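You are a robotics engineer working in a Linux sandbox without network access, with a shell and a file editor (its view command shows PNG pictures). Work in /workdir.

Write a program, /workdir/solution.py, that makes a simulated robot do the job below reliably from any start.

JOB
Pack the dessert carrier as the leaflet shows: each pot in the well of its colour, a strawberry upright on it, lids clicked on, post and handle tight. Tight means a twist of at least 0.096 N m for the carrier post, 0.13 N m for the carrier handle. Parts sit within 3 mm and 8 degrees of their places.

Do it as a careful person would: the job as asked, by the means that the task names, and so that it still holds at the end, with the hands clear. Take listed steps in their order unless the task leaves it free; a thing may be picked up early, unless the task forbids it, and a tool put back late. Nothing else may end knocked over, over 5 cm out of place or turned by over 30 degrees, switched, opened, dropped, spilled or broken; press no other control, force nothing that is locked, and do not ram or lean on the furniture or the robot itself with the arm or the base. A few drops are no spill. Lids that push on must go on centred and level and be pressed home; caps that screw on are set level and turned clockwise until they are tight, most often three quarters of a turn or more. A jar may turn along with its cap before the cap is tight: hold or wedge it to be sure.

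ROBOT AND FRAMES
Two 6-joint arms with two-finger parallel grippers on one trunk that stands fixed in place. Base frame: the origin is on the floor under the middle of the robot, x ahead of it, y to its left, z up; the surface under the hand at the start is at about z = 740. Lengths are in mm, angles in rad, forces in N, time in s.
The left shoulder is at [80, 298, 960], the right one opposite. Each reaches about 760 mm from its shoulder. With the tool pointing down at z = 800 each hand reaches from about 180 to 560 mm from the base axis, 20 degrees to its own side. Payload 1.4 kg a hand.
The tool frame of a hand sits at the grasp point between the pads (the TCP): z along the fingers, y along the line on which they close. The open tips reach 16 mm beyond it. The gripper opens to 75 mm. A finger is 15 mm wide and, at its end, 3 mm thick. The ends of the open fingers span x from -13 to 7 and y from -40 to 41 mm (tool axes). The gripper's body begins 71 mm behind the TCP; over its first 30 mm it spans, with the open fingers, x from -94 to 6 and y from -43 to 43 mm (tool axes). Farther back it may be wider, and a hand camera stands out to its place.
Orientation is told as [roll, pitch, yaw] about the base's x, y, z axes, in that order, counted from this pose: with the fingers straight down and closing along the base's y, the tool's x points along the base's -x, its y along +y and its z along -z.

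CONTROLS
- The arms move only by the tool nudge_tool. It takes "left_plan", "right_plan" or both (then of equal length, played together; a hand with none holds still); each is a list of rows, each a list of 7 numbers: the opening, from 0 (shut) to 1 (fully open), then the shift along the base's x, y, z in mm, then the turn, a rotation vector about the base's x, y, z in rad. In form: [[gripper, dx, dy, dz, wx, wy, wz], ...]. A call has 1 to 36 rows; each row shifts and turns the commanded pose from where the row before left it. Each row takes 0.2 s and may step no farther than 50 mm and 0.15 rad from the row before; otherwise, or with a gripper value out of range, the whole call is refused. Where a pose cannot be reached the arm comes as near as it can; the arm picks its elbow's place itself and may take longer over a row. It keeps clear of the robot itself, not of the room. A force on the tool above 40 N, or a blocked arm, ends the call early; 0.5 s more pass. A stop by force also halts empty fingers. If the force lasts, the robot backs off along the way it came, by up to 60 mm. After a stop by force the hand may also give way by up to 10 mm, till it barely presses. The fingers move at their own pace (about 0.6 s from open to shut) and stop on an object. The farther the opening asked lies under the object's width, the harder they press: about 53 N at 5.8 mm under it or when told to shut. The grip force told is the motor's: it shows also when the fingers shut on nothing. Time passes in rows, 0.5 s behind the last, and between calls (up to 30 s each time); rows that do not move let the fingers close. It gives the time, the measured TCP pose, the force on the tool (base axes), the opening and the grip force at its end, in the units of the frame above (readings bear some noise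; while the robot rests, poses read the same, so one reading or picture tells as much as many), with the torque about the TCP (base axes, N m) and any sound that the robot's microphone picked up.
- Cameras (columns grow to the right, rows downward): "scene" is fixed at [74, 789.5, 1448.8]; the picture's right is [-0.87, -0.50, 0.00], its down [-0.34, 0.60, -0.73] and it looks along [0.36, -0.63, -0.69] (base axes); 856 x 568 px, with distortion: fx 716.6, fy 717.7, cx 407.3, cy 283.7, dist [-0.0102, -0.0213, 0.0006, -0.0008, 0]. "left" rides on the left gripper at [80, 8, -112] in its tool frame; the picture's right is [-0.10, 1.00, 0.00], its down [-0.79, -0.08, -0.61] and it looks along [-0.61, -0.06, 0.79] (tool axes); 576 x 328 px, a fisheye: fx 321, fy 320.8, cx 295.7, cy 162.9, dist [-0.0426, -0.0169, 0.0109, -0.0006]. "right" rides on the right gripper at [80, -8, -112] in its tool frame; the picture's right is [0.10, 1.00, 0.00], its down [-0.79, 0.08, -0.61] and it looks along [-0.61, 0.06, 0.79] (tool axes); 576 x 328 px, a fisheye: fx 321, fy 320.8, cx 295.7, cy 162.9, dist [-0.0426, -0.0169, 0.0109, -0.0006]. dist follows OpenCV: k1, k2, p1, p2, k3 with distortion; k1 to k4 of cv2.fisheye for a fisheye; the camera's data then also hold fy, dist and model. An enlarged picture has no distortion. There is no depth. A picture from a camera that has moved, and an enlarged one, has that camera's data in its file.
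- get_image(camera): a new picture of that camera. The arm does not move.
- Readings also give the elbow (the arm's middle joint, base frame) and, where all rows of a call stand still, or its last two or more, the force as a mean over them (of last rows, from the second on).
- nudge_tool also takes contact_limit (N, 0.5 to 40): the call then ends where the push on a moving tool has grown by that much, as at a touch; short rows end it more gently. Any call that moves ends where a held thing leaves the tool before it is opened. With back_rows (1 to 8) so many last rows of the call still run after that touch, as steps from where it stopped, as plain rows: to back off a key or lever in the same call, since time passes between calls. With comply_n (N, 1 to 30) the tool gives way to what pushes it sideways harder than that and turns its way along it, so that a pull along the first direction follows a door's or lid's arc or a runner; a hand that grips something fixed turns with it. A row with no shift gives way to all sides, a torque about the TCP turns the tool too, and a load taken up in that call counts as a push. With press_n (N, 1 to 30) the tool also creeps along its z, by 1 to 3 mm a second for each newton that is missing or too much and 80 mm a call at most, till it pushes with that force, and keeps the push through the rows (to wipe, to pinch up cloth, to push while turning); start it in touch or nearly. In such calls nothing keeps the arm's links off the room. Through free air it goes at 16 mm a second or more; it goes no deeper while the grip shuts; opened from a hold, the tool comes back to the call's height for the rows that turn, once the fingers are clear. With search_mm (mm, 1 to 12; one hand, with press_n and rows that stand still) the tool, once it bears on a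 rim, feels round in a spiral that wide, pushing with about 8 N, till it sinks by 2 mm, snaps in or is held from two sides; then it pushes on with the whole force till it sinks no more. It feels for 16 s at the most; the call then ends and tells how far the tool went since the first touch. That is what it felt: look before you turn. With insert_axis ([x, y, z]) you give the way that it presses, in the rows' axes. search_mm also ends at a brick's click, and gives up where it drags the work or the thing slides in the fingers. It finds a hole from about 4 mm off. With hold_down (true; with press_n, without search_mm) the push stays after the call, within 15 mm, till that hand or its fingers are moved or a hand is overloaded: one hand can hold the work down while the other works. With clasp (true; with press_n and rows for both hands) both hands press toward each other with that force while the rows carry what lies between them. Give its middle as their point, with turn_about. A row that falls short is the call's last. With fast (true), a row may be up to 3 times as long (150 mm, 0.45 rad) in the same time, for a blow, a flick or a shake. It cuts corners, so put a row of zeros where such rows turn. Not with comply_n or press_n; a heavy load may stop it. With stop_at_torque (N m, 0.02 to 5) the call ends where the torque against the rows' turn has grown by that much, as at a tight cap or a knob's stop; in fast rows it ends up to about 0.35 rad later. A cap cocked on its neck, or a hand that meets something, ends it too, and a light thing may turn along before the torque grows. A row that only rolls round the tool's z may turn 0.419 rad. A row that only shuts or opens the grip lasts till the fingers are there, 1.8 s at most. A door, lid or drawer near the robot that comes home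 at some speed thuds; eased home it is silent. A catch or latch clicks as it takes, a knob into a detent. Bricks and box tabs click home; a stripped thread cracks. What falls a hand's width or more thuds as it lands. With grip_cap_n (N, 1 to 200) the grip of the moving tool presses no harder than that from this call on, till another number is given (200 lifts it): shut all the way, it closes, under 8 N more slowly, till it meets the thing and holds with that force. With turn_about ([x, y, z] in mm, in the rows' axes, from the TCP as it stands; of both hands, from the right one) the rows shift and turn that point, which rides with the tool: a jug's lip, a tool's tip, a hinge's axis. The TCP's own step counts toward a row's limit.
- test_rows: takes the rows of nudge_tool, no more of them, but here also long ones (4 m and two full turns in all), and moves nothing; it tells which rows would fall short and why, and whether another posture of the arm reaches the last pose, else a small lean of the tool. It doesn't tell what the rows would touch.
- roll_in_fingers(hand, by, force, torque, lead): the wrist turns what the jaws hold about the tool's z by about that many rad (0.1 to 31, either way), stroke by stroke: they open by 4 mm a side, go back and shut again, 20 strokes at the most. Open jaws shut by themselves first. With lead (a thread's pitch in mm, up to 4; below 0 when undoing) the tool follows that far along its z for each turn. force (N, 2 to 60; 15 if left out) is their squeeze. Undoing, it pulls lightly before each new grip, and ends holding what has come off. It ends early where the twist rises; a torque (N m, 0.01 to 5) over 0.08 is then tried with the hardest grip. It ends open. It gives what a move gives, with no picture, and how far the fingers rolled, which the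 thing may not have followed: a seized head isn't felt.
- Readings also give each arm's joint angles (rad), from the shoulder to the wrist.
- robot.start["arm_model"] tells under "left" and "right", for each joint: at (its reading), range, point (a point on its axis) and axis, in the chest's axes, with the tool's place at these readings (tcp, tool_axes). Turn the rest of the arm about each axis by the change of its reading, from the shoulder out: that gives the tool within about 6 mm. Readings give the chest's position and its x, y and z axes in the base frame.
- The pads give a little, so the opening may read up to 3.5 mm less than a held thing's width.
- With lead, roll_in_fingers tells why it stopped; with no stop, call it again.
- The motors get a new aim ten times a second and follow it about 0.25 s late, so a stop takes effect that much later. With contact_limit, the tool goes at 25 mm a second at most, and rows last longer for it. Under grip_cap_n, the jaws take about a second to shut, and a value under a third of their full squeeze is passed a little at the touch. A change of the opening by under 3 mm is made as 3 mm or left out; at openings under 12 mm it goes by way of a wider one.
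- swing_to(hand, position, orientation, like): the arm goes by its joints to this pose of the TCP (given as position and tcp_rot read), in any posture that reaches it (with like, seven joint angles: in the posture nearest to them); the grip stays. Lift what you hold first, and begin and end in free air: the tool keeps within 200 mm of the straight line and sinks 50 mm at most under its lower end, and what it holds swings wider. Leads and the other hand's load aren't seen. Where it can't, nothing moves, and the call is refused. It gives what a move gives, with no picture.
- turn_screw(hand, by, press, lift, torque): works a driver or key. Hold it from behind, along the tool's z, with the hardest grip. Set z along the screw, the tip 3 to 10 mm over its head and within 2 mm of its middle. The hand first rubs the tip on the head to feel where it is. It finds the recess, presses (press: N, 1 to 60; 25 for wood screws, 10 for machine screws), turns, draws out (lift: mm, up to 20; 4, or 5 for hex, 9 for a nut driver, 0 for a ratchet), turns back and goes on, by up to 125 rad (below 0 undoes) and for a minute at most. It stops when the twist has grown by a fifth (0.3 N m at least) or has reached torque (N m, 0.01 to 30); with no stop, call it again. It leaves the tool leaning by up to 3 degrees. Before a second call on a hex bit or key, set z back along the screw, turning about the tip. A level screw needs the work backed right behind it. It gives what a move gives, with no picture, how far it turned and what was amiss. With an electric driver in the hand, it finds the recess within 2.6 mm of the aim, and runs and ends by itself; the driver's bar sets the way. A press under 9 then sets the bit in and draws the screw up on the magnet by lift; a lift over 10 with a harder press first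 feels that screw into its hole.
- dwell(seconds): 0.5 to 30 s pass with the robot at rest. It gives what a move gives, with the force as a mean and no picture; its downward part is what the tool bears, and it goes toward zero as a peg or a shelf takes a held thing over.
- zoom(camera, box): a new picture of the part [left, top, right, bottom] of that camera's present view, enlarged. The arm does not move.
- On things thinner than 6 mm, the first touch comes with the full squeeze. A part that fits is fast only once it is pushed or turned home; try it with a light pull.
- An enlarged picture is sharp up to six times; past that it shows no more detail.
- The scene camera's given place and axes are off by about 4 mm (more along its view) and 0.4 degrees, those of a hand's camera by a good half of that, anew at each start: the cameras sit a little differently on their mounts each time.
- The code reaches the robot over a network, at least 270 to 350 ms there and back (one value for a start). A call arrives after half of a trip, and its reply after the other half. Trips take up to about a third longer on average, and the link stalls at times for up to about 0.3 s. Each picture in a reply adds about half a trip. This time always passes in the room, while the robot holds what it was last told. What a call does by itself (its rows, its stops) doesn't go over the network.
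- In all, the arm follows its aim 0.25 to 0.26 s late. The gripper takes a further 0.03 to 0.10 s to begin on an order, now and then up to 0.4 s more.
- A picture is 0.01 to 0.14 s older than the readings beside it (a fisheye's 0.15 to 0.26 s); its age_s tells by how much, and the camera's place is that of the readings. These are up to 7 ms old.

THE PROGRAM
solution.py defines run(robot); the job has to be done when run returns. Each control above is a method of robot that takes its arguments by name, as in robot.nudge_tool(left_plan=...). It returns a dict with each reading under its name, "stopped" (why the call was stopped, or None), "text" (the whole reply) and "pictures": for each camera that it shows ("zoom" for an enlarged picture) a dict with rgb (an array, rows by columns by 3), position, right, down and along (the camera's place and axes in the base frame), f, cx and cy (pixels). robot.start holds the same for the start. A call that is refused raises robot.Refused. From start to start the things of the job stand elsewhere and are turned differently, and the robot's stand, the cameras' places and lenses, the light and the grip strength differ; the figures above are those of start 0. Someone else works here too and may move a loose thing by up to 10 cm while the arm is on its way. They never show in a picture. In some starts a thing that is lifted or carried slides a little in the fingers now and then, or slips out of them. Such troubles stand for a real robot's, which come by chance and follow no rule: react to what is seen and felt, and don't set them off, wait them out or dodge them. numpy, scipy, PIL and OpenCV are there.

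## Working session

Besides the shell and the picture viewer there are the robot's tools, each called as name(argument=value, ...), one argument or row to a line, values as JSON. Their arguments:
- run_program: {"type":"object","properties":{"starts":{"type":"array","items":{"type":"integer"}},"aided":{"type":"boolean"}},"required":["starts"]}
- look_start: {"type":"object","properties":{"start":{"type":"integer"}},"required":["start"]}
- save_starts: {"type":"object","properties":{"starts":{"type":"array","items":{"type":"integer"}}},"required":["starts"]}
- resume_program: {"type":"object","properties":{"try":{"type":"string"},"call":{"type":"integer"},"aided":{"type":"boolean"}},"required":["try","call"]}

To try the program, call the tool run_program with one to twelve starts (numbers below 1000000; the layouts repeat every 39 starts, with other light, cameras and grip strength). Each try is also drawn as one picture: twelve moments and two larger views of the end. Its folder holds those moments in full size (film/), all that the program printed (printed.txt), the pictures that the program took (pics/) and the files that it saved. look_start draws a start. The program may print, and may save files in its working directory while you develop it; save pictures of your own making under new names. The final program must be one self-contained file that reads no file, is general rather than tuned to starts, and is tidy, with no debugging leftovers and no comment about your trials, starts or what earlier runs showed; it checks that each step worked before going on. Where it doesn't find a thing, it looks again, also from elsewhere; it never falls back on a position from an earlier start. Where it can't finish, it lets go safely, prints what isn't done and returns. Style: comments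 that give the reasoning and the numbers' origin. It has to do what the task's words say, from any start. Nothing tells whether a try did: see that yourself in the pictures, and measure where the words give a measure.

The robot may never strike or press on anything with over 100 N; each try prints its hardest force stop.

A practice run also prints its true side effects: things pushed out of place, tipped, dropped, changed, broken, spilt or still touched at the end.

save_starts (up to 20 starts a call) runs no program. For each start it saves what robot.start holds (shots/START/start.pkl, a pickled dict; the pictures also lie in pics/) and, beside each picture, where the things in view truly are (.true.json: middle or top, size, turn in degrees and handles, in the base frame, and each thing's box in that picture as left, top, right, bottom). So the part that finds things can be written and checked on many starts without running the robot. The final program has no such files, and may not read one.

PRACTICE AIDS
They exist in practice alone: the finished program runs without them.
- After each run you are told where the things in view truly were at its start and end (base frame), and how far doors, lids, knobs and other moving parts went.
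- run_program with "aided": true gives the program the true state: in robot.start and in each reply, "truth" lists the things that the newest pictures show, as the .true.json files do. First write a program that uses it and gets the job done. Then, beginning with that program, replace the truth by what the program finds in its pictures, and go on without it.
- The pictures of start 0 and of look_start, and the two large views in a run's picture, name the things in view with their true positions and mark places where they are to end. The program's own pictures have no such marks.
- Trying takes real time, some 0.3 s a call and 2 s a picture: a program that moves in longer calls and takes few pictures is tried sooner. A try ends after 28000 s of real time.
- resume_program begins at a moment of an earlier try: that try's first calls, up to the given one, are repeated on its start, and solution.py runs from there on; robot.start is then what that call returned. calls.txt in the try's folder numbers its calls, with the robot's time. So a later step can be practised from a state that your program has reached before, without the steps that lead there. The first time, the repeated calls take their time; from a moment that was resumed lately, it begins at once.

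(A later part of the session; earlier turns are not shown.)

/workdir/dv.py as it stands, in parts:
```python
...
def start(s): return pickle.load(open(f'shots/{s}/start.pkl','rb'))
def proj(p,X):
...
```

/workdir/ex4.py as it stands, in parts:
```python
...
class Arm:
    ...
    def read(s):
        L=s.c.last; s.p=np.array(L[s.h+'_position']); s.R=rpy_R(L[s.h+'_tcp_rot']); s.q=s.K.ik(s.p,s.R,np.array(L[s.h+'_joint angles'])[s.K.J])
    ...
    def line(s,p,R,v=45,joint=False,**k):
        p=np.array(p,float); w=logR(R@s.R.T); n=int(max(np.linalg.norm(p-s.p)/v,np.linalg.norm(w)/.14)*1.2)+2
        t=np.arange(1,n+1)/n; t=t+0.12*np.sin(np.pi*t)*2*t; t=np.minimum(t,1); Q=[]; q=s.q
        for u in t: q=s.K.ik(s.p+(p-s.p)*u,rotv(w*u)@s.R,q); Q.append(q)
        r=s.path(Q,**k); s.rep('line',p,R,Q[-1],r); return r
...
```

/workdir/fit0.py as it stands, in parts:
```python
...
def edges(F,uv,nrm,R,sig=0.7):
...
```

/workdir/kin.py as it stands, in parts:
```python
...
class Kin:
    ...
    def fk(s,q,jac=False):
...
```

run_program(
  starts=[2,10,15],
)

```text
start 2: the program ran to its end; ended at 262 s after 211 calls; force stops 0; side effects: none; picture: runs/008_start2/film.png
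truly, at the start (base frame, mm): carrier base middle [466.0, -43.0, 754.0], turned -87.0 degrees; strawberry fluff pot middle [619.0, -35.0, 770.0], turned 166.0 degrees; small strawberry middle [630.0, 261.0, 755.0], turned 112.0 degrees; lemon fluff pot middle [481.0, 231.0, 770.0], turned -100.0 degrees; small strawberry middle [315.0, 45.0, 755.0], turned -132.0 degrees; chocolate fluff pot middle [471.0, 122.0, 770.0], turned 20.0 degrees; small strawberry middle [511.0, 346.0, 755.0], turned -56.0 degrees; blueberry fluff pot middle [460.0, 420.0, 770.0], turned -91.0 degrees; small strawberry middle [297.0, -89.0, 755.0], turned -156.0 degrees; cool pack middle [611.0, 172.0, 774.0], turned -132.0 degrees; keeper disc middle [588.0, -255.0, 749.0], turned -91.0 degrees; dome lid middle [328.0, -236.0, 759.0], turned 174.0 degrees; dome lid middle [382.0, -541.0, 759.0], turned -159.0 degrees; dome lid middle [639.0, -119.0, 759.0], turned 0.0 degrees; dome lid middle [450.0, -322.0, 759.0], turned -73.0 degrees; carrier post middle [344.0, -420.0, 808.0], turned -90.0 degrees
truly, at the end (base frame, mm): carrier base middle [466.0, -43.0, 754.0], turned -87.0 degrees; strawberry fluff pot middle [619.0, -35.0, 770.0], turned 166.0 degrees; small strawberry middle [630.0, 261.0, 755.0], turned 112.0 degrees; lemon fluff pot middle [481.0, 231.0, 770.0], turned -100.0 degrees; small strawberry middle [315.0, 45.0, 755.0], turned -132.0 degrees; chocolate fluff pot middle [471.0, 122.0, 770.0], turned 20.0 degrees; small strawberry middle [511.0, 346.0, 755.0], turned -56.0 degrees; blueberry fluff pot middle [460.0, 420.0, 770.0], turned -91.0 degrees; small strawberry middle [297.0, -89.0, 755.0], turned -156.0 degrees; cool pack middle [611.0, 172.0, 774.0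], turned -132.0 degrees; keeper disc middle [588.0, -255.0, 749.0], turned -91.0 degrees; dome lid middle [328.0, -236.0, 759.0], turned 174.0 degrees; dome lid middle [382.0, -541.0, 759.0], turned -159.0 degrees; dome lid middle [639.0, -119.0, 759.0], turned 0.0 degrees; dome lid middle [450.0, -322.0, 759.0], turned -73.0 degrees; carrier post middle [344.0, -420.0, 808.0], turned -90.0 degrees

start 10: the program ran to its end; ended at 265 s after 211 calls; force stops 0; side effects: none; picture: runs/008_start10/film.png
truly, at the start (base frame, mm): carrier base middle [294.0, 18.0, 754.0], turned -149.0 degrees; strawberry fluff pot middle [510.0, -44.0, 770.0], turned 32.0 degrees; small strawberry middle [418.0, 344.0, 755.0], turned -140.0 degrees; lemon fluff pot middle [553.0, 351.0, 770.0], turned 82.0 degrees; small strawberry middle [493.0, 163.0, 755.0], turned -47.0 degrees; chocolate fluff pot middle [338.0, 303.0, 770.0], turned 53.0 degrees; small strawberry middle [484.0, 438.0, 755.0], turned 79.0 degrees; blueberry fluff pot middle [474.0, 53.0, 770.0], turned 21.0 degrees; small strawberry middle [444.0, 212.0, 755.0], turned -91.0 degrees; cool pack middle [290.0, 464.0, 774.0], turned -175.0 degrees; keeper disc middle [540.0, -196.0, 749.0], turned -90.0 degrees; dome lid middle [230.0, -242.0, 759.0], turned -133.0 degrees; dome lid middle [234.0, -496.0, 759.0], turned 47.0 degrees; dome lid middle [374.0, -254.0, 759.0], turned -80.0 degrees; dome lid middle [507.0, -416.0, 759.0], turned 99.0 degrees; carrier post middle [244.0, -370.0, 808.0], turned -90.0 degrees
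truly, at the end (base frame, mm): carrier base middle [294.0, 18.0, 754.0], turned -149.0 degrees; strawberry fluff pot middle [510.0, -44.0, 770.0], turned 32.0 degrees; small strawberry middle [418.0, 344.0, 755.0], turned -140.0 degrees; lemon fluff pot middle [553.0, 351.0, 770.0], turned 82.0 degrees; small strawberry middle [493.0, 163.0, 755.0], turned -47.0 degrees; chocolate fluff pot middle [338.0, 303.0, 770.0], turned 53.0 degrees; small strawberry middle [484.0, 438.0, 755.0], turned 79.0 degrees; blueberry fluff pot middle [474.0, 53.0, 770.0], turned 21.0 degrees; small strawberry middle [444.0, 212.0, 755.0], turned -91.0 degrees; cool pack middle [290.0, 464.0, 774.0], turned -175.0 degrees; keeper disc middle [540.0, -196.0, 749.0], turned -90.0 degrees; dome lid middle [230.0, -242.0, 759.0], turned -133.0 degrees; dome lid middle [234.0, -496.0, 759.0], turned 47.0 degrees; dome lid middle [374.0, -254.0, 759.0], turned -80.0 degrees; dome lid middle [507.0, -416.0, 759.0], turned 99.0 degrees; carrier post middle [244.0, -370.0, 808.0], turned -90.0 degrees

start 15: the program ran to its end; ended at 251 s after 211 calls; force stops 0; side effects: none; picture: runs/008_start15/film.png
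truly, at the start (base frame, mm): carrier base middle [423.0, -72.0, 754.0], turned 82.0 degrees; strawberry fluff pot middle [503.0, 103.0, 770.0], turned -4.0 degrees; small strawberry middle [371.0, 372.0, 755.0], turned 0.0 degrees; lemon fluff pot middle [523.0, 329.0, 770.0], turned -65.0 degrees; small strawberry middle [508.0, 181.0, 755.0], turned 10.0 degrees; chocolate fluff pot middle [607.0, 54.0, 770.0], turned 41.0 degrees; small strawberry middle [424.0, 73.0, 755.0], turned 32.0 degrees; blueberry fluff pot middle [602.0, 158.0, 770.0], turned -108.0 degrees; small strawberry middle [728.0, 178.0, 755.0], turned -48.0 degrees; cool pack middle [553.0, 451.0, 774.0], turned -156.0 degrees; keeper disc middle [655.0, -263.0, 749.0], turned -100.0 degrees; dome lid middle [483.0, -250.0, 759.0], turned -106.0 degrees; dome lid middle [394.0, -229.0, 759.0], turned -94.0 degrees; dome lid middle [668.0, -91.0, 759.0], turned 96.0 degrees; dome lid middle [590.0, -416.0, 759.0], turned -16.0 degrees; carrier post middle [365.0, -361.0, 808.0], turned -90.0 degrees
truly, at the end (base frame, mm): carrier base middle [423.0, -72.0, 754.0], turned 82.0 degrees; strawberry fluff pot middle [503.0, 103.0, 770.0], turned -4.0 degrees; small strawberry middle [371.0, 372.0, 755.0], turned 0.0 degrees; lemon fluff pot middle [523.0, 329.0, 770.0], turned -65.0 degrees; small strawberry middle [508.0, 181.0, 755.0], turned 10.0 degrees; chocolate fluff pot middle [607.0, 54.0, 770.0], turned 41.0 degrees; small strawberry middle [424.0, 73.0, 755.0], turned 32.0 degrees; blueberry fluff pot middle [602.0, 158.0, 770.0], turned -108.0 degrees; small strawberry middle [728.0, 178.0, 755.0], turned -48.0 degrees; cool pack middle [553.0, 451.0, 774.0], turned -156.0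 degrees; keeper disc middle [655.0, -263.0, 749.0], turned -100.0 degrees; dome lid middle [483.0, -250.0, 759.0], turned -106.0 degrees; dome lid middle [394.0, -229.0, 759.0], turned -94.0 degrees; dome lid middle [668.0, -91.0, 759.0], turned 96.0 degrees; dome lid middle [590.0, -416.0, 759.0], turned -16.0 degrees; carrier post middle [365.0, -361.0, 808.0], turned -90.0 degrees
```

```bash
cd /workdir; cat > plot.py <<'E'
import numpy as np, cv2
def panel(series,w=310,h=240,title='',yl=None):
    im=np.full((h,w,3),255,np.uint8); X=np.concatenate([s[0] for s in series]); Y=np.concatenate([s[1] for s in series])
    x0,x1=X.min(),X.max()+1e-9; y0,y1=yl or (Y.min(),Y.max()+1e-9)
    f=lambda x,y:(int(10+(x-x0)/(x1-x0)*(w-20)),int(h-10-(y-y0)/(y1-y0)*(h-30)))
    st=10**np.floor(np.log10((y1-y0)/2))
    for g in np.arange(np.ceil(y0/st)*st,y1,st): cv2.line(im,f(x0,g),f(x1,g),(225,225,225) if abs(g)>1e-9 else (120,120,120),1)
    C=[(255,0,0),(0,0,255),(0,150,0),(0,0,0),(200,0,200),(0,150,200)]
    for k,s in enumerate(series):
        P=[f(a,b) for a,b in zip(s[0],s[1])]
        for i,p in enumerate(P):
            cv2.circle(im,p,2,C[k%6],-1)
            if i and len(s)<3: cv2.line(im,P[i-1],p,C[k%6],1)
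    cv2.putText(im,f'{title} y[{y0:.3g},{y1:.3g}] x[{x0:.3g},{x1:.3g}]',(2,12),0,.38,(0,0,0),1); return im
E
cat > an2.py <<'E'
import pickle
from kin import *
from plot import *
np.set_printoptions(linewidth=200,suppress=True,precision=2)
rows=[]
for s in(2,10,15):
    D=pickle.load(open(f'runs/008_start{s}/D.pkl','rb')); st=pickle.load(open(f'runs/008_start{s}/log.pkl','rb'))[0][2]
    for h in('right','left'):
        K=Kin(st,h); d=[x for x in D if x[0]==h]; qc=np.array([x[2] for x in d]); q=np.array([x[3] for x in d]); n=np.array([x[1] for x in d])
        tau=np.array([K.fk(x[3],True)[2].T@np.r_[np.array(x[4])/1000,x[5]] for x in d]); e=(qc-q)
        m=n<=0
        print(s,h,'kp',np.array([np.polyfit(e[m,i],tau[m,i],1)[0] for i in range(6)]),'tau0',np.array([np.polyfit(e[m,i],tau[m,i],1)[1] for i in range(6)]),'creep',(abs(q[65::2]-q[64::2]).max(0)*1e3))
        if s!=15: rows.append(np.hstack([panel([((q[:64,i]-qc[0,i])*1e3,e[:64,i]*1e3),((q[65::2,i]-qc[0,i])*1e3,e[65::2,i]*1e3,0)],title=f'{s}{h[0]} j{i}',yl=(-32,32)) for i in range(6)]))
cv2.imwrite('v/a.png',np.vstack(rows))
E
python3 an2.py
```

```text
2 right kp [ -5.67  -3.58 -22.46   5.87  -1.23  -1.84] tau0 [-0.04 -0.   -0.04 -0.02  0.01 -0.  ] creep [2.03 4.64 4.37 4.92 4.12 6.  ]
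2 left kp [-16.61  -3.23 -34.48 -14.03  -0.36  -2.99] tau0 [ 0.02  0.1  -0.12  0.06 -0.01  0.  ] creep [ 1.94  4.2   5.97 10.39  6.98  3.72]
10 right kp [ -7.16   3.71 -31.51  18.95  -1.    -1.42] tau0 [ 0.02  0.08 -0.01 -0.03 -0.01  0.  ] creep [ 2.    6.45 14.24 13.43  6.04  5.38]
10 left kp [-17.65  -8.61 -16.07   1.74   0.95  -2.17] tau0 [-0.01  0.01  0.04  0.01 -0.   -0.  ] creep [ 4.13  4.57 10.59 16.92  6.52  3.67]
15 right kp [-14.28   0.68 -33.73  22.63  -1.27  -2.2 ] tau0 [-0.02  0.05 -0.1   0.    0.   -0.  ] creep [1.25 3.39 6.05 8.13 7.   6.12]
15 left kp [-11.92   2.24 -30.67  10.37  -3.34  -2.01] tau0 [ 0.04  0.06 -0.09  0.03 -0.01  0.  ] creep [ 1.87  6.04  8.75 12.39 10.76  8.49]
```

View /workdir/v/a.png

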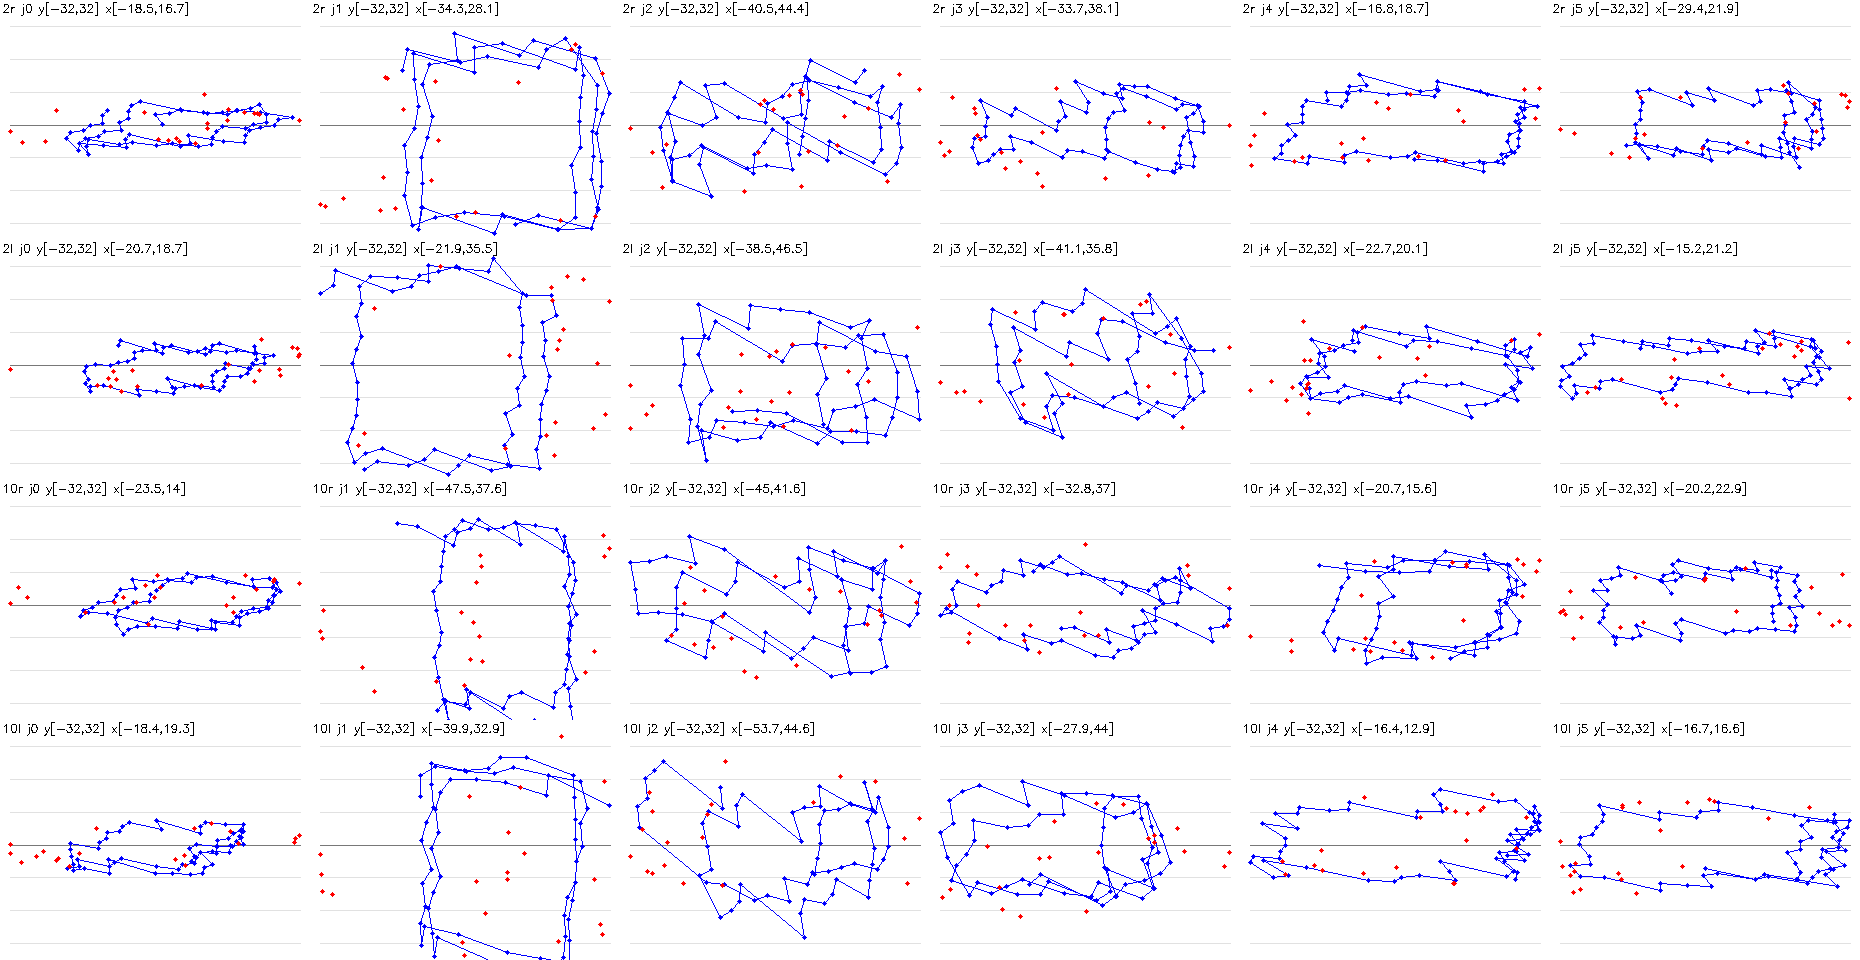

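```bash
cd /workdir; cat > col1.py <<'E'
from dv import *
from plot import *
import collections
np.set_printoptions(linewidth=200,suppress=True,precision=2)
S=collections.defaultdict(list); tabs=[]; ims=[]
for s in range(39):
    d=start(s)
    for c in('left','right'):
        p=d['pictures'][c]; rgb=cv2.GaussianBlur(p['rgb'].astype(np.float32),(0,0),0.7); l=np.log(rgb+8)
        G=np.stack(list(np.meshgrid(np.arange(300,750,5.),np.arange(-550,550,5.)))+[np.full((220,90),740.)],-1).reshape(-1,3)
        uv=proj(p,G); ok=(uv[:,0]>0)&(uv[:,0]<575)&(uv[:,1]>0)&(uv[:,1]<260); v=l[uv[ok,1].astype(int),uv[ok,0].astype(int)]
        v=v[(v[:,2]-v[:,0]>0.03)&(v.mean(1)>np.log(75))]; t=np.median(v,0); tabs.append(np.exp(t)-8)
        n=l-t
        if c=='left' and s<24: ims.append(cv2.resize(np.clip(np.exp(n)*np.array([118,143,165])-8,0,255).astype(np.uint8)[...,::-1],None,fx=.55,fy=.55,interpolation=cv2.INTER_AREA))
        S['table'].append(v[::40]-t)
        for th in json.load(open(f'shots/{s}/pics/000_{c}.true.json'))['things']:
            if 'box' not in th: continue
            a,b,e,f=th['box']
            if a<2 or b<2 or e>574 or f>125 and (a<500 and e>90) and not(a>225 and e<365 and f<255): continue
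            if 'base' in th['name'] or 'lid' in th['name'] or 'post' in th['name']: continue
            cx,cy,w,h=(a+e)//2,(b+f)//2,max(1,(e-a)//4),max(1,(f-b)//4)
            v=n[cy-h:cy+h,cx-w:cx+w].reshape(-1,3); S[th['name']].append(v[np.random.choice(len(v),20)])
print(np.percentile(tabs,[0,10,50,90,100],axis=0))
ser=[]
for k,v in S.items():
    v=np.vstack(v); F=np.stack([v[:,0]-v[:,1],v[:,2]-v[:,1],v.mean(1)],1); print(k,len(v),'r-g,b-g,l',*np.percentile(F,[3,20,50,80,97],axis=0).T)
cv2.imwrite('v/a.png',np.vstack([np.hstack(ims[i*6:i*6+6]) for i in range(4)]))
E
python3 col1.py
```

```text
[[ 87.73 107.12 115.97]
 [ 94.94 115.13 128.21]
 [110.67 133.45 148.44]
 [127.5  152.89 169.37]
 [188.36 225.17 243.78]]
table 19887 r-g,b-g,l [-0.07 -0.01  0.    0.02  0.16] [-0.17 -0.01  0.    0.01  0.05] [-0.45 -0.11 -0.    0.05  0.12]
small strawberry 2740 r-g,b-g,l [0.71 1.   1.16 1.28 1.44] [-0.32 -0.2  -0.12 -0.05  0.02] [-1.43 -1.26 -1.11 -0.96 -0.77]
chocolate fluff pot 380 r-g,b-g,l [0.18 0.26 0.33 0.4  0.46] [-0.31 -0.27 -0.21 -0.15 -0.08] [-0.69 -0.58 -0.48 -0.34 -0.25]
cool pack 300 r-g,b-g,l [-0.53 -0.5  -0.47 -0.4  -0.15] [0.15 0.25 0.29 0.31 0.33] [-0.77 -0.68 -0.54 -0.26 -0.12]
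blueberry fluff pot 420 r-g,b-g,l [0.11 0.23 0.27 0.33 0.38] [0.05 0.14 0.18 0.21 0.28] [-0.53 -0.41 -0.28 -0.06  0.02]
strawberry fluff pot 480 r-g,b-g,l [0.22 0.38 0.44 0.49 0.52] [-0.08 -0.06 -0.04 -0.03 -0.  ] [-0.37 -0.25  0.04  0.16  0.21]
keeper disc 120 r-g,b-g,l [0.03 0.28 0.32 0.34 0.36] [-0.55 -0.49 -0.46 -0.41 -0.02] [-0.58 -0.16 -0.09 -0.03  0.02]
lemon fluff pot 320 r-g,b-g,l [0.14 0.2  0.23 0.25 0.27] [-0.77 -0.7  -0.58 -0.48 -0.26] [-0.45 -0.28 -0.06  0.11  0.18]
```

View /workdir/v/a.png

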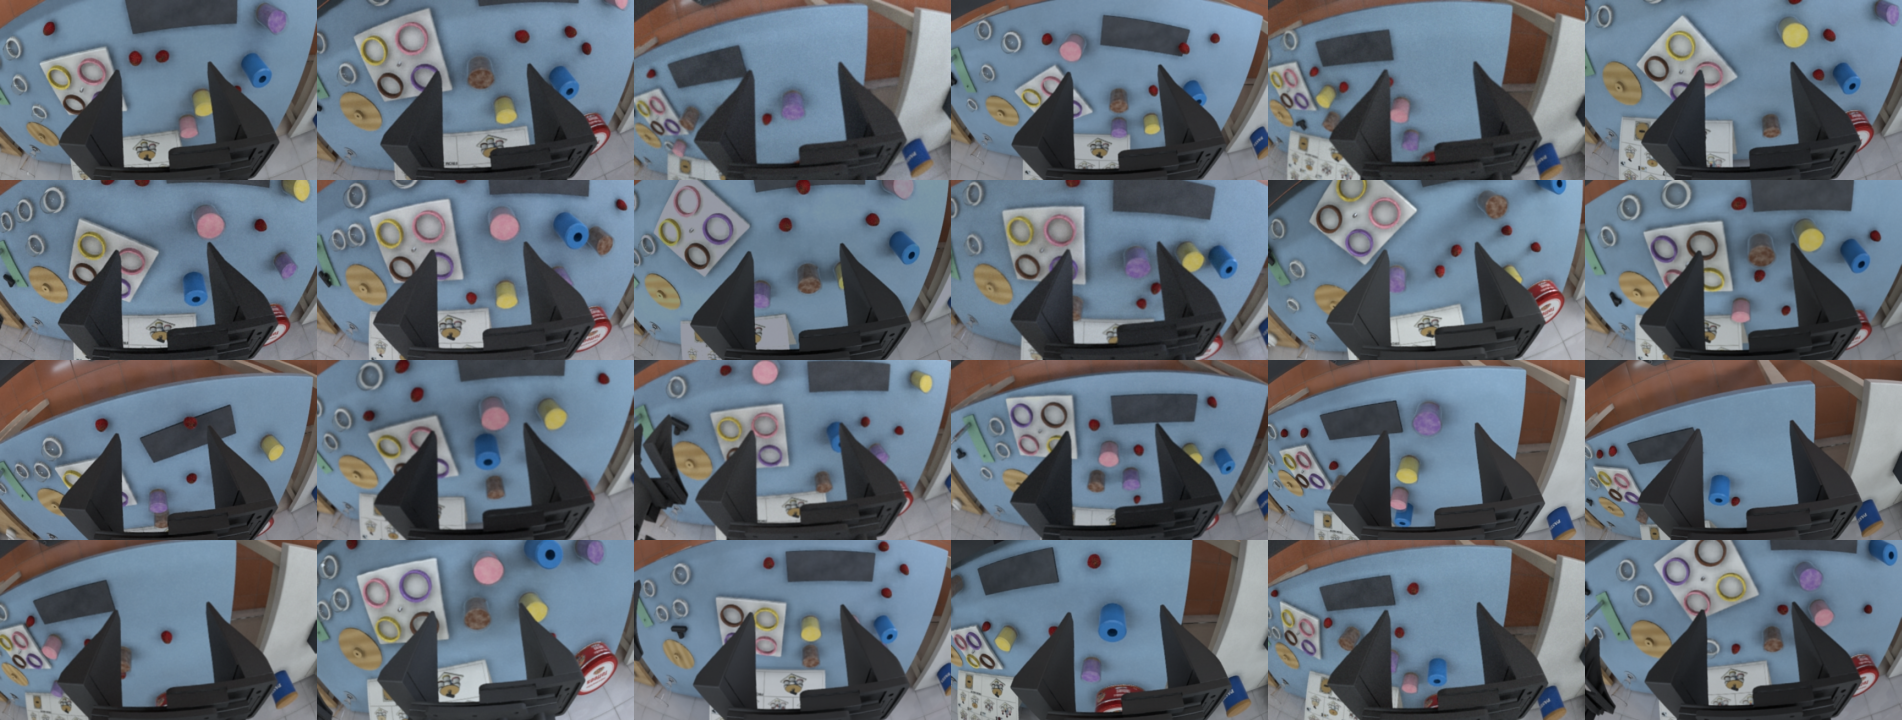

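```bash
mkdir -p /workdir/src; cd /workdir; cat > src/a_geom.py <<'E'
import itertools

import cv2
import numpy as np
from scipy.ndimage import gaussian_filter1d, map_coordinates
from scipy.optimize import least_squares
from scipy.spatial.transform import Rotation

TABLE = 740.0
UP = np.array([0.0, 0.0, 1.0])
DOWN_AXES = np.diag([-1.0, 1.0, -1.0])  # tool axes at roll = pitch = yaw = 0


# ------------------------------------------------------------------ geometry

def rot(vector):
    return cv2.Rodrigues(np.asarray(vector, float))[0]


def rotvec(matrix):
    return Rotation.from_matrix(matrix).as_rotvec()


def pose(position=(0, 0, 0), axes=None):
    out = np.eye(4)
    out[:3, 3] = position
    if axes is not None:
        out[:3, :3] = axes
    return out


def inv(frame):
    return pose(-frame[:3, :3].T @ frame[:3, 3], frame[:3, :3].T)


def apply(frame, points):
    return np.asarray(points, float) @ frame[:3, :3].T + frame[:3, 3]


def nudged(frame, step):
    """The frame shifted by step[:3] and turned by step[3:] about its own origin, in outer axes."""
    return pose(frame[:3, 3] + step[:3], rot(step[3:]) @ frame[:3, :3])


def shifted(frame, shift):
    return pose(frame[:3, 3] + shift, frame[:3, :3])


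def gap(frame, origin):
    """The step that takes origin to frame."""
    return np.r_[frame[:3, 3] - origin[:3, 3], rotvec(frame[:3, :3] @ origin[:3, :3].T)]


def upright(x, y, z=TABLE, yaw=0.0):
    return pose((x, y, z), rot(yaw * UP))


def yaw_of(frame):
    return np.arctan2(frame[1, 0], frame[0, 0])


def hand_axes(yaw, lean=0.0):
    """Tool axes: yaw about the vertical; lean > 0 points the fingers away from the camera."""
    return rot(yaw * UP) @ rot([0, -lean, 0]) @ DOWN_AXES


def wrap(angle, period=2 * np.pi):
    return (angle + period / 2) % period - period / 2


def norm(vector):
    return np.linalg.norm(vector, axis=-1)


def heading(angle):
    return np.array([np.cos(angle), np.sin(angle), 0.0])


E
cat > src/b_vision.py <<'E'
# -------------------------------------------------------------------- colour

# Colours relative to the table top's, which cancels each camera's cast and exposure:
# (log R/G, log B/G, least and greatest log brightness, spread of the first two).
PALETTE = {
    "table": [(0.0, 0.0, -0.55, 0.2, 0.035)],
    "white": [(0.19, -0.15, -0.15, 0.5, 0.04)],
    "black": [(0.18, -0.11, -2.2, -0.75, 0.06)],
    "grey": [(0.15, -0.07, -0.75, -0.35, 0.04)],
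    "yellow": [(0.24, -0.72, -0.55, 0.25, 0.06), (0.22, -0.52, -0.35, 0.25, 0.055)],
    "pink": [(0.48, -0.04, -0.4, 0.3, 0.05), (0.60, 0.0, -0.5, 0.1, 0.05), (0.38, -0.04, -0.3, 0.25, 0.04)],
    "purple": [(0.28, 0.18, -0.55, 0.1, 0.06), (0.42, 0.38, -0.8, -0.1, 0.07)],
    "brown": [(0.36, -0.23, -0.75, -0.2, 0.06), (0.56, -0.36, -1.3, -0.45, 0.07)],
    "red": [(1.2, -0.12, -1.6, -0.6, 0.17)],
    "blue": [(-0.48, 0.29, -0.9, -0.1, 0.09)],
    "wood": [(0.34, -0.48, -0.4, 0.15, 0.04)],
    "green": [(-0.06, -0.29, -0.4, 0.15, 0.045)],
    "floor": [(0.68, -0.38, -0.45, 0.1, 0.06)],
}
FLAVOURS = ("yellow", "pink", "purple", "brown")
DARK = 8.0  # added before taking logarithms, so that the grain in dark pixels stays small


def log_colour(rgb, table):
    level = np.log(rgb + DARK) - np.log(table + DARK)
    return np.stack([level[..., 0] - level[..., 1], level[..., 2] - level[..., 1], level.mean(-1)])


class View:
    """A picture with its lens, its colour classes and the camera's pose (x right, y down, z along)."""

    def __init__(self, picture, frame):
        self.picture, self.frame = picture, frame
        self.rgb = picture["rgb"].astype(np.float32)
        self.height, self.width = self.rgb.shape[:2]
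        self.hidden = np.zeros((self.height, self.width), np.uint8)
        self.classes, self.table = {}, None

    def pixels(self, points):
        """Where points, given in the camera's frame, appear."""
        lens, (x, y, z) = self.picture, np.moveaxis(points, -1, 0)
        k = lens.get("dist")
        if lens.get("model") == "fisheye":
            radius = np.maximum(np.hypot(x, y), 1e-9)
            angle = np.minimum(np.arctan2(radius, z), 1.5)
            scale = angle * np.polyval([k[3], k[2], k[1], k[0], 1], angle ** 2) / radius
            u, v = x * scale, y * scale
        else:
            u, v = x / np.maximum(z, 1), y / np.maximum(z, 1)
            if k is not None:
                r2 = np.minimum(u * u + v * v, 1.5)
                scale = np.polyval([k[4], k[1], k[0], 1], r2)
                u, v = (u * scale + 2 * k[2] * u * v + k[3] * (r2 + 2 * u * u),
                        v * scale + 2 * k[3] * u * v + k[2] * (r2 + 2 * v * v))
        return np.stack([lens["cx"] + lens["f"] * u, lens["cy"] + lens.get("fy", lens["f"]) * v], -1)

    def project(self, points):
        return self.pixels(apply(inv(self.frame), points))

    def visible(self, uv):
        u, v = np.moveaxis(np.rint(uv).astype(int), -1, 0)
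        inside = (u >= 2) & (v >= 2) & (u < self.width - 2) & (v < self.height - 2)
        return inside & (self.hidden[v.clip(0, self.height - 1), u.clip(0, self.width - 1)] == 0)

    def sample(self, image, uv):
        return map_coordinates(image, [uv[..., 1], uv[..., 0]], order=1, mode="nearest")

    def classify(self, table=None):
        """Find the table's colour (near an earlier one, if given) and share each pixel among the classes."""
        smooth = cv2.GaussianBlur(self.rgb, (0, 0), 0.6)
        few = smooth[::3, ::3][self.hidden[::3, ::3] == 0]
        if table is None:  # the table is the commonest colour that is bluer than it is red
            blue = few[(few[:, 2] > 1.06 * few[:, 0]) & (few[:, 2] < 1.8 * few[:, 0]) & (few[:, 1] > few[:, 0])
                       & (few[:, 1] > 60)]
            table = np.median(blue if len(blue) > 50 else few, axis=0)
        for spread in (0.08, 0.05):
            u, v, level = log_colour(few, table)
            same = few[(np.hypot(u, v) < spread) & (abs(level) < 0.5)]
            if len(same) > 400:
                same = same[same[:, 1] >= np.percentile(same[:, 1], 25)]  # without the shadows
                table = np.median(same, axis=0)
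        self.table, self.colour = table, log_colour(smooth, table).astype(np.float32)
        scores = {}
        for name, kinds in PALETTE.items():
            best = np.full(self.hidden.shape, 1e3, np.float32)
            for u, v, low, high, spread in kinds:
                shades = [(u, v, low, high)]
                for level in np.arange(high, low, -0.1):  # bright shades are clipped in overexposed pictures
                    rgb = (table + DARK) * np.exp(np.array([u, 0, v]) - (u + v) / 3 + level) - DARK
                    if rgb.max() > 255:
                        clipped = log_colour(np.minimum(rgb, 255), table)
                        shades.append((*clipped, clipped[2]))
                for a, b, low, high in np.float32(shades):
                    outside = self.colour[2] - self.colour[2].clip(low, high)
                    best = np.minimum(best, ((self.colour[0] - a) ** 2 + (self.colour[1] - b) ** 2)
                                      / np.float32(spread ** 2) + outside ** 2 * 100)
            scores[name] = 1 / (1 + best / 4) ** 4
        total = sum(scores.values()) + 1e-4
        self.classes = {name: score / total for name, score in scores.items()}
        return self

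    def share(self, names):
        if names not in self.classes:
            self.classes[names] = sum(self.classes[name] for name in names)
        return self.classes[names]


# ------------------------------------------------------------------ outlines

RING = np.linspace(0, 2 * np.pi, 72, endpoint=False)


def lathe(profile, at=(0, 0, 0)):
    """Points on the circles (radius, height) of a turned shape."""
    return np.vstack([np.c_[r * np.cos(RING), r * np.sin(RING), np.full(len(RING), z)] for r, z in profile]) + at


def rounded_box(half, radius, at):
    arc = np.linspace(0, np.pi / 2, 4)
    corner = np.array([[np.cos(a) * np.cos(b), np.cos(a) * np.sin(b), np.sin(a)] for a in arc for b in arc])
    corner = corner * radius + np.array(half) - radius
    return np.vstack([corner * sign for sign in itertools.product((1, -1), repeat=3)]) + at


def seen_from(eye, points, target):
    """Pinhole picture of points from eye, looking at target; its axes are right-handed like a camera's."""
    along = (target - eye) / norm(target - eye)
    right = np.cross([0.31, 0.9, 0.13], along)
    right /= norm(right)
    rays = points - eye
    flat = np.c_[rays @ right, rays @ np.cross(along, right)]
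    return (1000 * flat / np.maximum(rays @ along, 1)[:, None]).astype(np.float32)


def within(polygon, points, margin=0.0):
    """Which points lie inside a convex polygon, or less than margin outside it."""
    hull = cv2.convexHull(polygon)[:, 0]
    edge = np.roll(hull, -1, axis=0) - hull
    normal = np.c_[edge[:, 1], -edge[:, 0]] / np.maximum(norm(edge), 1e-9)[:, None]
    return ((points @ normal.T - (hull * normal).sum(1)) < margin).all(1)


class Body:
    """A convex piece of a thing; its silhouette has the colours `inside` on one side, `outside` on the other."""

    def __init__(self, points, inside, outside=None, count=60):
        self.points, self.inside, self.outside, self.count = points, inside, outside, count

    def outline(self, eye):
        """Points on the silhouette and directions along it (clockwise in the picture)."""
        flat = seen_from(eye, self.points, self.points.mean(0))
        first = cv2.convexHull(flat, returnPoints=False)[:, 0]
        second = np.roll(first, -1)
        length = norm(flat[second] - flat[first])
        ends = np.cumsum(length)
        marks = (np.arange(self.count) + 0.5) * ends[-1] / self.count
        k = np.searchsorted(ends, marks)
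        step = self.points[second[k]] - self.points[first[k]]
        return self.points[second[k]] - step * ((ends[k] - marks) / length[k])[:, None], step

    def covers(self, eye, points, margin=8.0):
        target = self.points.mean(0)
        return within(seen_from(eye, self.points, target), seen_from(eye, points, target), margin)


class Hole(Body):
    """What shows through a stack of circles; `inside` is the colour seen through them."""

    def outline(self, eye):
        circles = self.points.reshape(-1, len(RING), 3)
        flat = seen_from(eye, self.points, self.points.mean(0)).reshape(len(circles), -1, 2)
        points, steps = [], []
        for k, circle in enumerate(circles):
            keep = np.arange(len(RING)) % max(1, len(RING) // self.count) == 0
            for other in set(range(len(circles))) - {k}:
                keep &= within(flat[other], flat[k])
            turn = np.sign(cv2.contourArea(flat[k], oriented=True))
            points.append(circle[keep])
            steps.append(turn * (np.roll(circle, -1, axis=0) - np.roll(circle, 1, axis=0))[keep])
        return np.vstack(points), np.vstack(steps)


def find_edges(view, uv, normal, body, reach):
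    """Along each outward normal: the offset of the step between the body's colours, and how clear it is."""
    pace = 0.5 if reach < 10 else 1.0
    side = int(round(2.0 / pace))
    offsets = np.arange(-reach - 3, reach + 3 + pace / 2, pace)
    line = uv[:, None] + normal[:, None] * offsets[None, :, None]
    along = normal[:, None, ::-1] * [-1, 1]
    lines = np.stack([line - along, line, line + along])
    inner = view.sample(view.share(body.inside), lines).mean(0) if body.inside else None
    outer = view.sample(view.share(body.outside), lines).mean(0) if body.outside else None
    inner, outer = 1 - outer if inner is None else inner, 1 - inner if outer is None else outer
    step = np.roll(inner, side, axis=1) * np.roll(outer, -side, axis=1)
    colours = np.stack([view.sample(view.rgb[..., c], lines).mean(0) for c in range(3)], -1)
    change = gaussian_filter1d(colours, 0.6 / pace, axis=1, order=1) / pace
    slope = norm(change) / view.table.mean()
    score = step * np.minimum(slope, 0.08) * np.exp(-0.5 * (offsets / reach) ** 2) * (abs(offsets) <= reach)
    row, k = np.arange(len(uv)), score.argmax(1).clip(3, len(offsets) - 4)
    clear = step[row, k] * (slope[row, k] > 0.02)
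    # The edge lies where the colour changes fastest from the one side's to the other's.
    far = (k + 2 * side).clip(0, len(offsets) - 1), (k - 2 * side).clip(0, len(offsets) - 1)
    rate = (change * (colours[row, far[0]] - colours[row, far[1]])[:, None]).sum(-1)
    for _ in range(side + 1):
        k = (k + np.argmax([rate[row, k - 1], rate[row, k], rate[row, k + 1]], axis=0) - 1).clip(1, len(offsets) - 2)
    before, peak, after = rate[row, k - 1], rate[row, k], rate[row, k + 1]
    found = offsets[k] + pace * np.clip(0.5 * (before - after) / np.minimum(before - 2 * peak + after, -1e-6), -1, 1)
    return found, clear * view.visible(uv + normal * found[:, None])


class Fit:
    """Moves a model until its outlines lie on the pictures' edges.

    place(x) lists (view, the thing's pose in the camera's frame, bodies, screens); screens are
    bodies in the thing's frame that hide what lies behind them. x stays near `start` within `spread`.
    """

    def __init__(self, place, start, spread, reaches=(10, 5, 3, 2), first=None):
        self.place, start, spread = place, np.array(start, float), np.array(spread, float)
        self.x = start.copy() if first is None else np.array(first, float)
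        self.support, self.count, self.cover = 0.0, 0, np.diag(spread ** 2)
        for reach in reaches:
            self.measure(reach)
            if sum(len(seen[1]) for seen in self.seen) < 6:
                self.support, self.count = 0.0, 0
                return
            clear = np.concatenate([seen[4] for seen in self.seen])
            for scale in (reach / 2, reach / 4, max(0.5, reach / 6)):
                miss = self.misses(self.x)
                slopes = np.stack([(self.misses(self.x + 1e-3 * d) - miss) * 1e3 for d in np.diag(spread)], 1)
                # Neighbouring edge points err alike, so each counts as if it were good to 1.5 px only.
                weight = clear / (1 + (miss / scale) ** 2) ** 2 / 1.5 ** 2
                normal = slopes.T * weight @ slopes + np.eye(len(spread))
                self.x -= spread * np.linalg.solve(normal, slopes.T @ (weight * miss) + (self.x - start) / spread)
        self.cover = np.linalg.inv(normal) * np.outer(spread, spread)
        self.count = int((abs(self.misses(self.x)) < 1.3).sum())
        self.support = self.count / max(self.expected, 1)

    def measure(self, reach):
        self.seen, self.expected = [], 0
        for index, (view, frame, bodies, screens) in enumerate(self.place(self.x)):
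            eye = inv(frame)[:3, 3]
            for body in bodies:
                points, steps = body.outline(eye)
                if not len(points):
                    continue
                uv = view.pixels(apply(frame, points))
                along = view.pixels(apply(frame, points + 0.01 * steps / norm(steps)[:, None])) - uv
                normal = along[:, ::-1] * [1, -1] / np.maximum(norm(along), 1e-9)[:, None]
                keep = view.visible(uv)
                for screen in screens:
                    if screen is not body:
                        keep &= ~screen.covers(eye, points)
                self.expected += keep.sum()
                if keep.any():
                    points, uv, normal = points[keep], uv[keep], normal[keep]
                    found, clear = find_edges(view, uv, normal, body, reach)
                    good = clear > 0.25
                    self.seen.append((index, points[good], (uv + normal * found[:, None])[good], normal[good],
                                      clear[good]))

    def misses(self, x):
        placed = self.place(x)
        return np.concatenate([((placed[i][0].pixels(apply(placed[i][1], points)) - uv) * normal).sum(1)
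                               for i, points, uv, normal, _ in self.seen])


E
cat > t_cal.py <<'E'
exec(open('src/a_geom.py').read()+open('src/b_vision.py').read())
import pickle,time
np.set_printoptions(linewidth=200,suppress=True,precision=2)
def cam_of(p): return pose(p['position'],Rotation.from_matrix(np.array([p['right'],p['down'],p['along']]).T).as_matrix())
COL=dict(table=(170,140,110),white=(255,255,255),black=(0,0,0),grey=(110,110,110),yellow=(0,255,255),pink=(200,150,255),purple=(200,0,160),brown=(20,60,120),red=(0,0,255),blue=(255,60,0),wood=(90,170,210),green=(80,200,80),floor=(0,120,255))
def classimg(v): return sum(v.classes[k][...,None]*np.array(c) for k,c in COL.items()).astype(np.uint8)
def draw(f,z=2,k=0):
    v,fr=f.place(f.x)[k][:2]; im=cv2.resize(v.picture['rgb'][...,::-1].copy(),None,fx=z,fy=z,interpolation=cv2.INTER_CUBIC)
    for i,P,uv,n,c in f.seen:
        if i==k:
            for a,b in zip(v.pixels(apply(fr,P)),uv):
                cv2.circle(im,tuple(int(t) for t in((b+.5)*z-.5)*16),14,(0,0,255),-1,cv2.LINE_AA,4); cv2.circle(im,tuple(int(t) for t in((a+.5)*z-.5)*16),12,(0,255,0),-1,cv2.LINE_AA,4)
    return im
def base_bodies(d=47.4,ro=33,ri=27.9,h=12.4,c=.6,ch=2.6,pr=2.4):
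    B=[Body(rounded_box((95,95,8),pr,(0,0,8)),('white',),('table',),80)]
    for a in itertools.product((d,-d),(d,-d),(0,)):
        B+=[Body(lathe([(ro,16),(ro,16+h-c),(ro-c,16+h)],a),FLAVOURS+('floor',),('white',),48),Hole(lathe([(ri,16),(ri,16+h-ch),(ri+ch,16+h)],a),('white',),FLAVOURS+('floor',),36)]
    return B
def find_base(v):
    res=4; xs=np.arange(150,800,res); ys=np.arange(-350,400,res)
    G=np.stack([*np.meshgrid(xs,ys,indexing='ij'),np.full((len(xs),len(ys)),TABLE+20)],-1); uv=v.project(G); ok=v.visible(uv)
    W=v.sample(v.share(('white',)),uv)*ok; C=v.sample(v.share(FLAVOURS+('floor',)),uv)*ok; T=v.sample(v.share(('table',)),uv)*ok
    best=(-1e9,); g=np.arange(-40,41)*res
    for sc in(.9,1,1.1):
      for yaw in np.radians(np.arange(0,90,6)):
        P=abs(np.stack(np.meshgrid(g,g,indexing='ij'),-1)@rot(yaw*UP)[:2,:2])/sc; r=norm(P-47.4); ring=(abs(r-30)<5)*1.; plate=(P.max(-1)<92)*(abs(r-30)>7)*1.; out=(P.max(-1)>98)*(P.max(-1)<108)*1.
        f=lambda a,k:cv2.filter2D(a.astype(np.float32),-1,(k/k.sum()).astype(np.float32),borderType=cv2.BORDER_CONSTANT)
        S=2*f(C,ring)+f(W-C-T,plate)+.5*f(T-W,out); i=np.unravel_index(S.argmax(),S.shape)
        if S[i]>best[0]: best=(S[i],xs[i[0]],ys[i[1]],yaw,sc)
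    return best
if __name__=='__main__':
  B=base_bodies(); ims=[]
  for s,b,yw in((9,(410,-34),-93),(25,(513,-26),-98)):
    L=pickle.load(open(f'runs/007_start{s}/log.pkl','rb')); out=[]
    for h in('right','left'):
        P=[(i,r['pictures'][h]) for i,(n,k,r) in enumerate(L) if n=='get_image' and h in r['pictures']][:13]
        mask=cv2.dilate((np.median([p['rgb'].max(2) for i,p in P],0)<85).astype(np.uint8),np.ones((7,7)))
        for i,p in P:
            t=time.time(); v=View(p,cam_of(p)); v.hidden=mask; v.classify(); t1=time.time(); sc,x,y,yaw,k=find_base(v); t2=time.time()
            yaw=np.radians(yw)+wrap(yaw-np.radians(yw),np.pi/2); T0=upright(x,y,TABLE,yaw); T0[:3,3]=v.frame[:3,3]+(T0[:3,3]+20*UP-v.frame[:3,3])/k-20*UP
            f=Fit(lambda x:[(v,inv(v.frame)@nudged(T0,x),B,[])],np.zeros(6),[20]*3+[.15]*3,(12,8,5,3,2))
            Tcb=inv(v.frame)@nudged(T0,f.x); cam=upright(*b,TABLE,np.radians(yw))@inv(Tcb)
            print(s,h,round(sc,2),k,gap(cam,v.frame)*[1,1,1,57.3,57.3,57.3],round(f.support,2),f.count,round(np.median(abs(f.misses(f.x)))*1.48,2),np.sqrt(np.diag(f.cover))*[1,1,1,57.3,57.3,57.3],np.array([t1-t,t2-t1,time.time()-t2]))
            out.append((h,p,L[i-1][2],Tcb,f.cover,f.seen,v.frame))
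            if len(out)%13==2: ims.append(np.hstack([draw(f,1.5),cv2.resize(classimg(v),None,fx=1.5,fy=1.5)]))
    pickle.dump((L[0][2],out),open(f'v/ex3fit{s}.pkl','wb'))
  cv2.imwrite('v/a.png',np.vstack(ims[:3]))
E
python3 t_cal.py | awk 'NR%3==1'
```

```text
9 right 2.63 1 [-6.33 -0.31  2.96 -0.08 -1.65 -0.87] 0.84 311 0.23 [0.18 0.44 0.63 0.32 0.34 0.17] [0.06 0.38 0.15]
9 right 2.77 1 [-4.63  6.75 -5.04  0.63 -1.99 -0.97] 0.86 313 0.25 [0.68 0.2  0.75 0.31 0.3  0.2 ] [0.03 0.39 0.2 ]
9 right 2.63 1 [-5.51  0.19 -0.37  0.26 -1.59 -0.94] 0.85 312 0.29 [0.17 0.28 0.46 0.25 0.33 0.15] [0.04 0.35 0.1 ]
9 right 2.25 1 [-3.65  4.34 -4.62  0.47 -1.99 -0.89] 0.94 269 0.25 [0.51 0.28 0.78 0.38 0.36 0.23] [0.03 0.38 0.09]
9 right 2.51 1 [-7.77  0.23 -0.06  0.22 -1.74 -1.17] 0.86 306 0.32 [0.34 0.49 0.76 0.4  0.36 0.2 ] [0.03 0.36 0.16]
9 left 2.54 1 [-6.88  3.63  2.16 -2.1   4.09  5.72] 0.83 298 0.36 [0.37 0.96 0.91 0.33 0.37 0.27] [0.05 0.51 0.2 ]
9 left 2.95 1 [ 7.27 -0.2   7.02 -0.65  2.82  6.62] 0.88 350 0.35 [0.72 0.71 1.21 0.42 0.42 0.25] [0.05 0.49 0.19]
9 left 2.61 1 [-6.92  7.68  3.15 -1.    4.81  5.75] 0.93 345 0.34 [0.42 0.69 0.8  0.32 0.33 0.22] [0.04 0.31 0.1 ]
9 left 2.23 1 [16.75  4.79 -0.82  1.48  2.72  6.62] 0.84 283 0.39 [0.42 0.21 0.6  0.42 0.43 0.18] [0.03 0.3  0.1 ]
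25 right 2.44 0.9 [-11.93   2.99   6.38   2.26  -3.45   0.56] 0.88 311 0.31 [0.52 0.67 1.24 0.39 0.41 0.21] [0.03 0.31 0.12]
25 right 2.1 0.9 [-10.81   3.04   0.27   2.17  -3.79   0.42] 0.93 325 0.32 [0.37 0.35 0.7  0.34 0.39 0.18] [0.03 0.39 0.17]
25 right 2.12 1 [-9.06  1.4  11.93  0.73 -4.36  0.81] 0.8 266 0.3 [0.23 0.79 0.91 0.38 0.42 0.24] [0.03 0.32 0.11]
25 right 2.65 0.9 [-13.51   6.08   1.82   2.64  -3.71   0.85] 0.83 320 0.38 [0.83 0.22 0.86 0.32 0.31 0.21] [0.03 0.3  0.1 ]
25 left 2.11 1.1 [5.89 4.64 3.7  1.93 2.31 0.56] 0.83 266 0.35 [0.59 0.4  0.75 0.37 0.35 0.2 ] [0.05 0.44 0.14]
25 left 2.3 1 [4.1  3.5  0.06 2.09 1.84 0.29] 0.91 299 0.26 [0.56 0.19 0.86 0.42 0.41 0.21] [0.05 0.49 0.17]
25 left 2.47 1 [2.88 3.78 1.89 2.38 1.8  0.63] 0.91 299 0.3 [0.65 0.22 0.77 0.36 0.35 0.2 ] [0.05 0.5  0.19]
25 left 2.49 1 [4.33 5.33 0.94 3.08 1.21 0.64] 0.73 283 0.46 [1.41 0.32 1.15 0.42 0.39 0.29] [0.04 0.38 0.16]
25 left 2.46 1 [3.51 4.66 1.92 3.21 0.76 0.71] 0.71 270 0.45 [1.48 0.48 1.15 0.41 0.35 0.33] [0.05 0.47 0.14]
```

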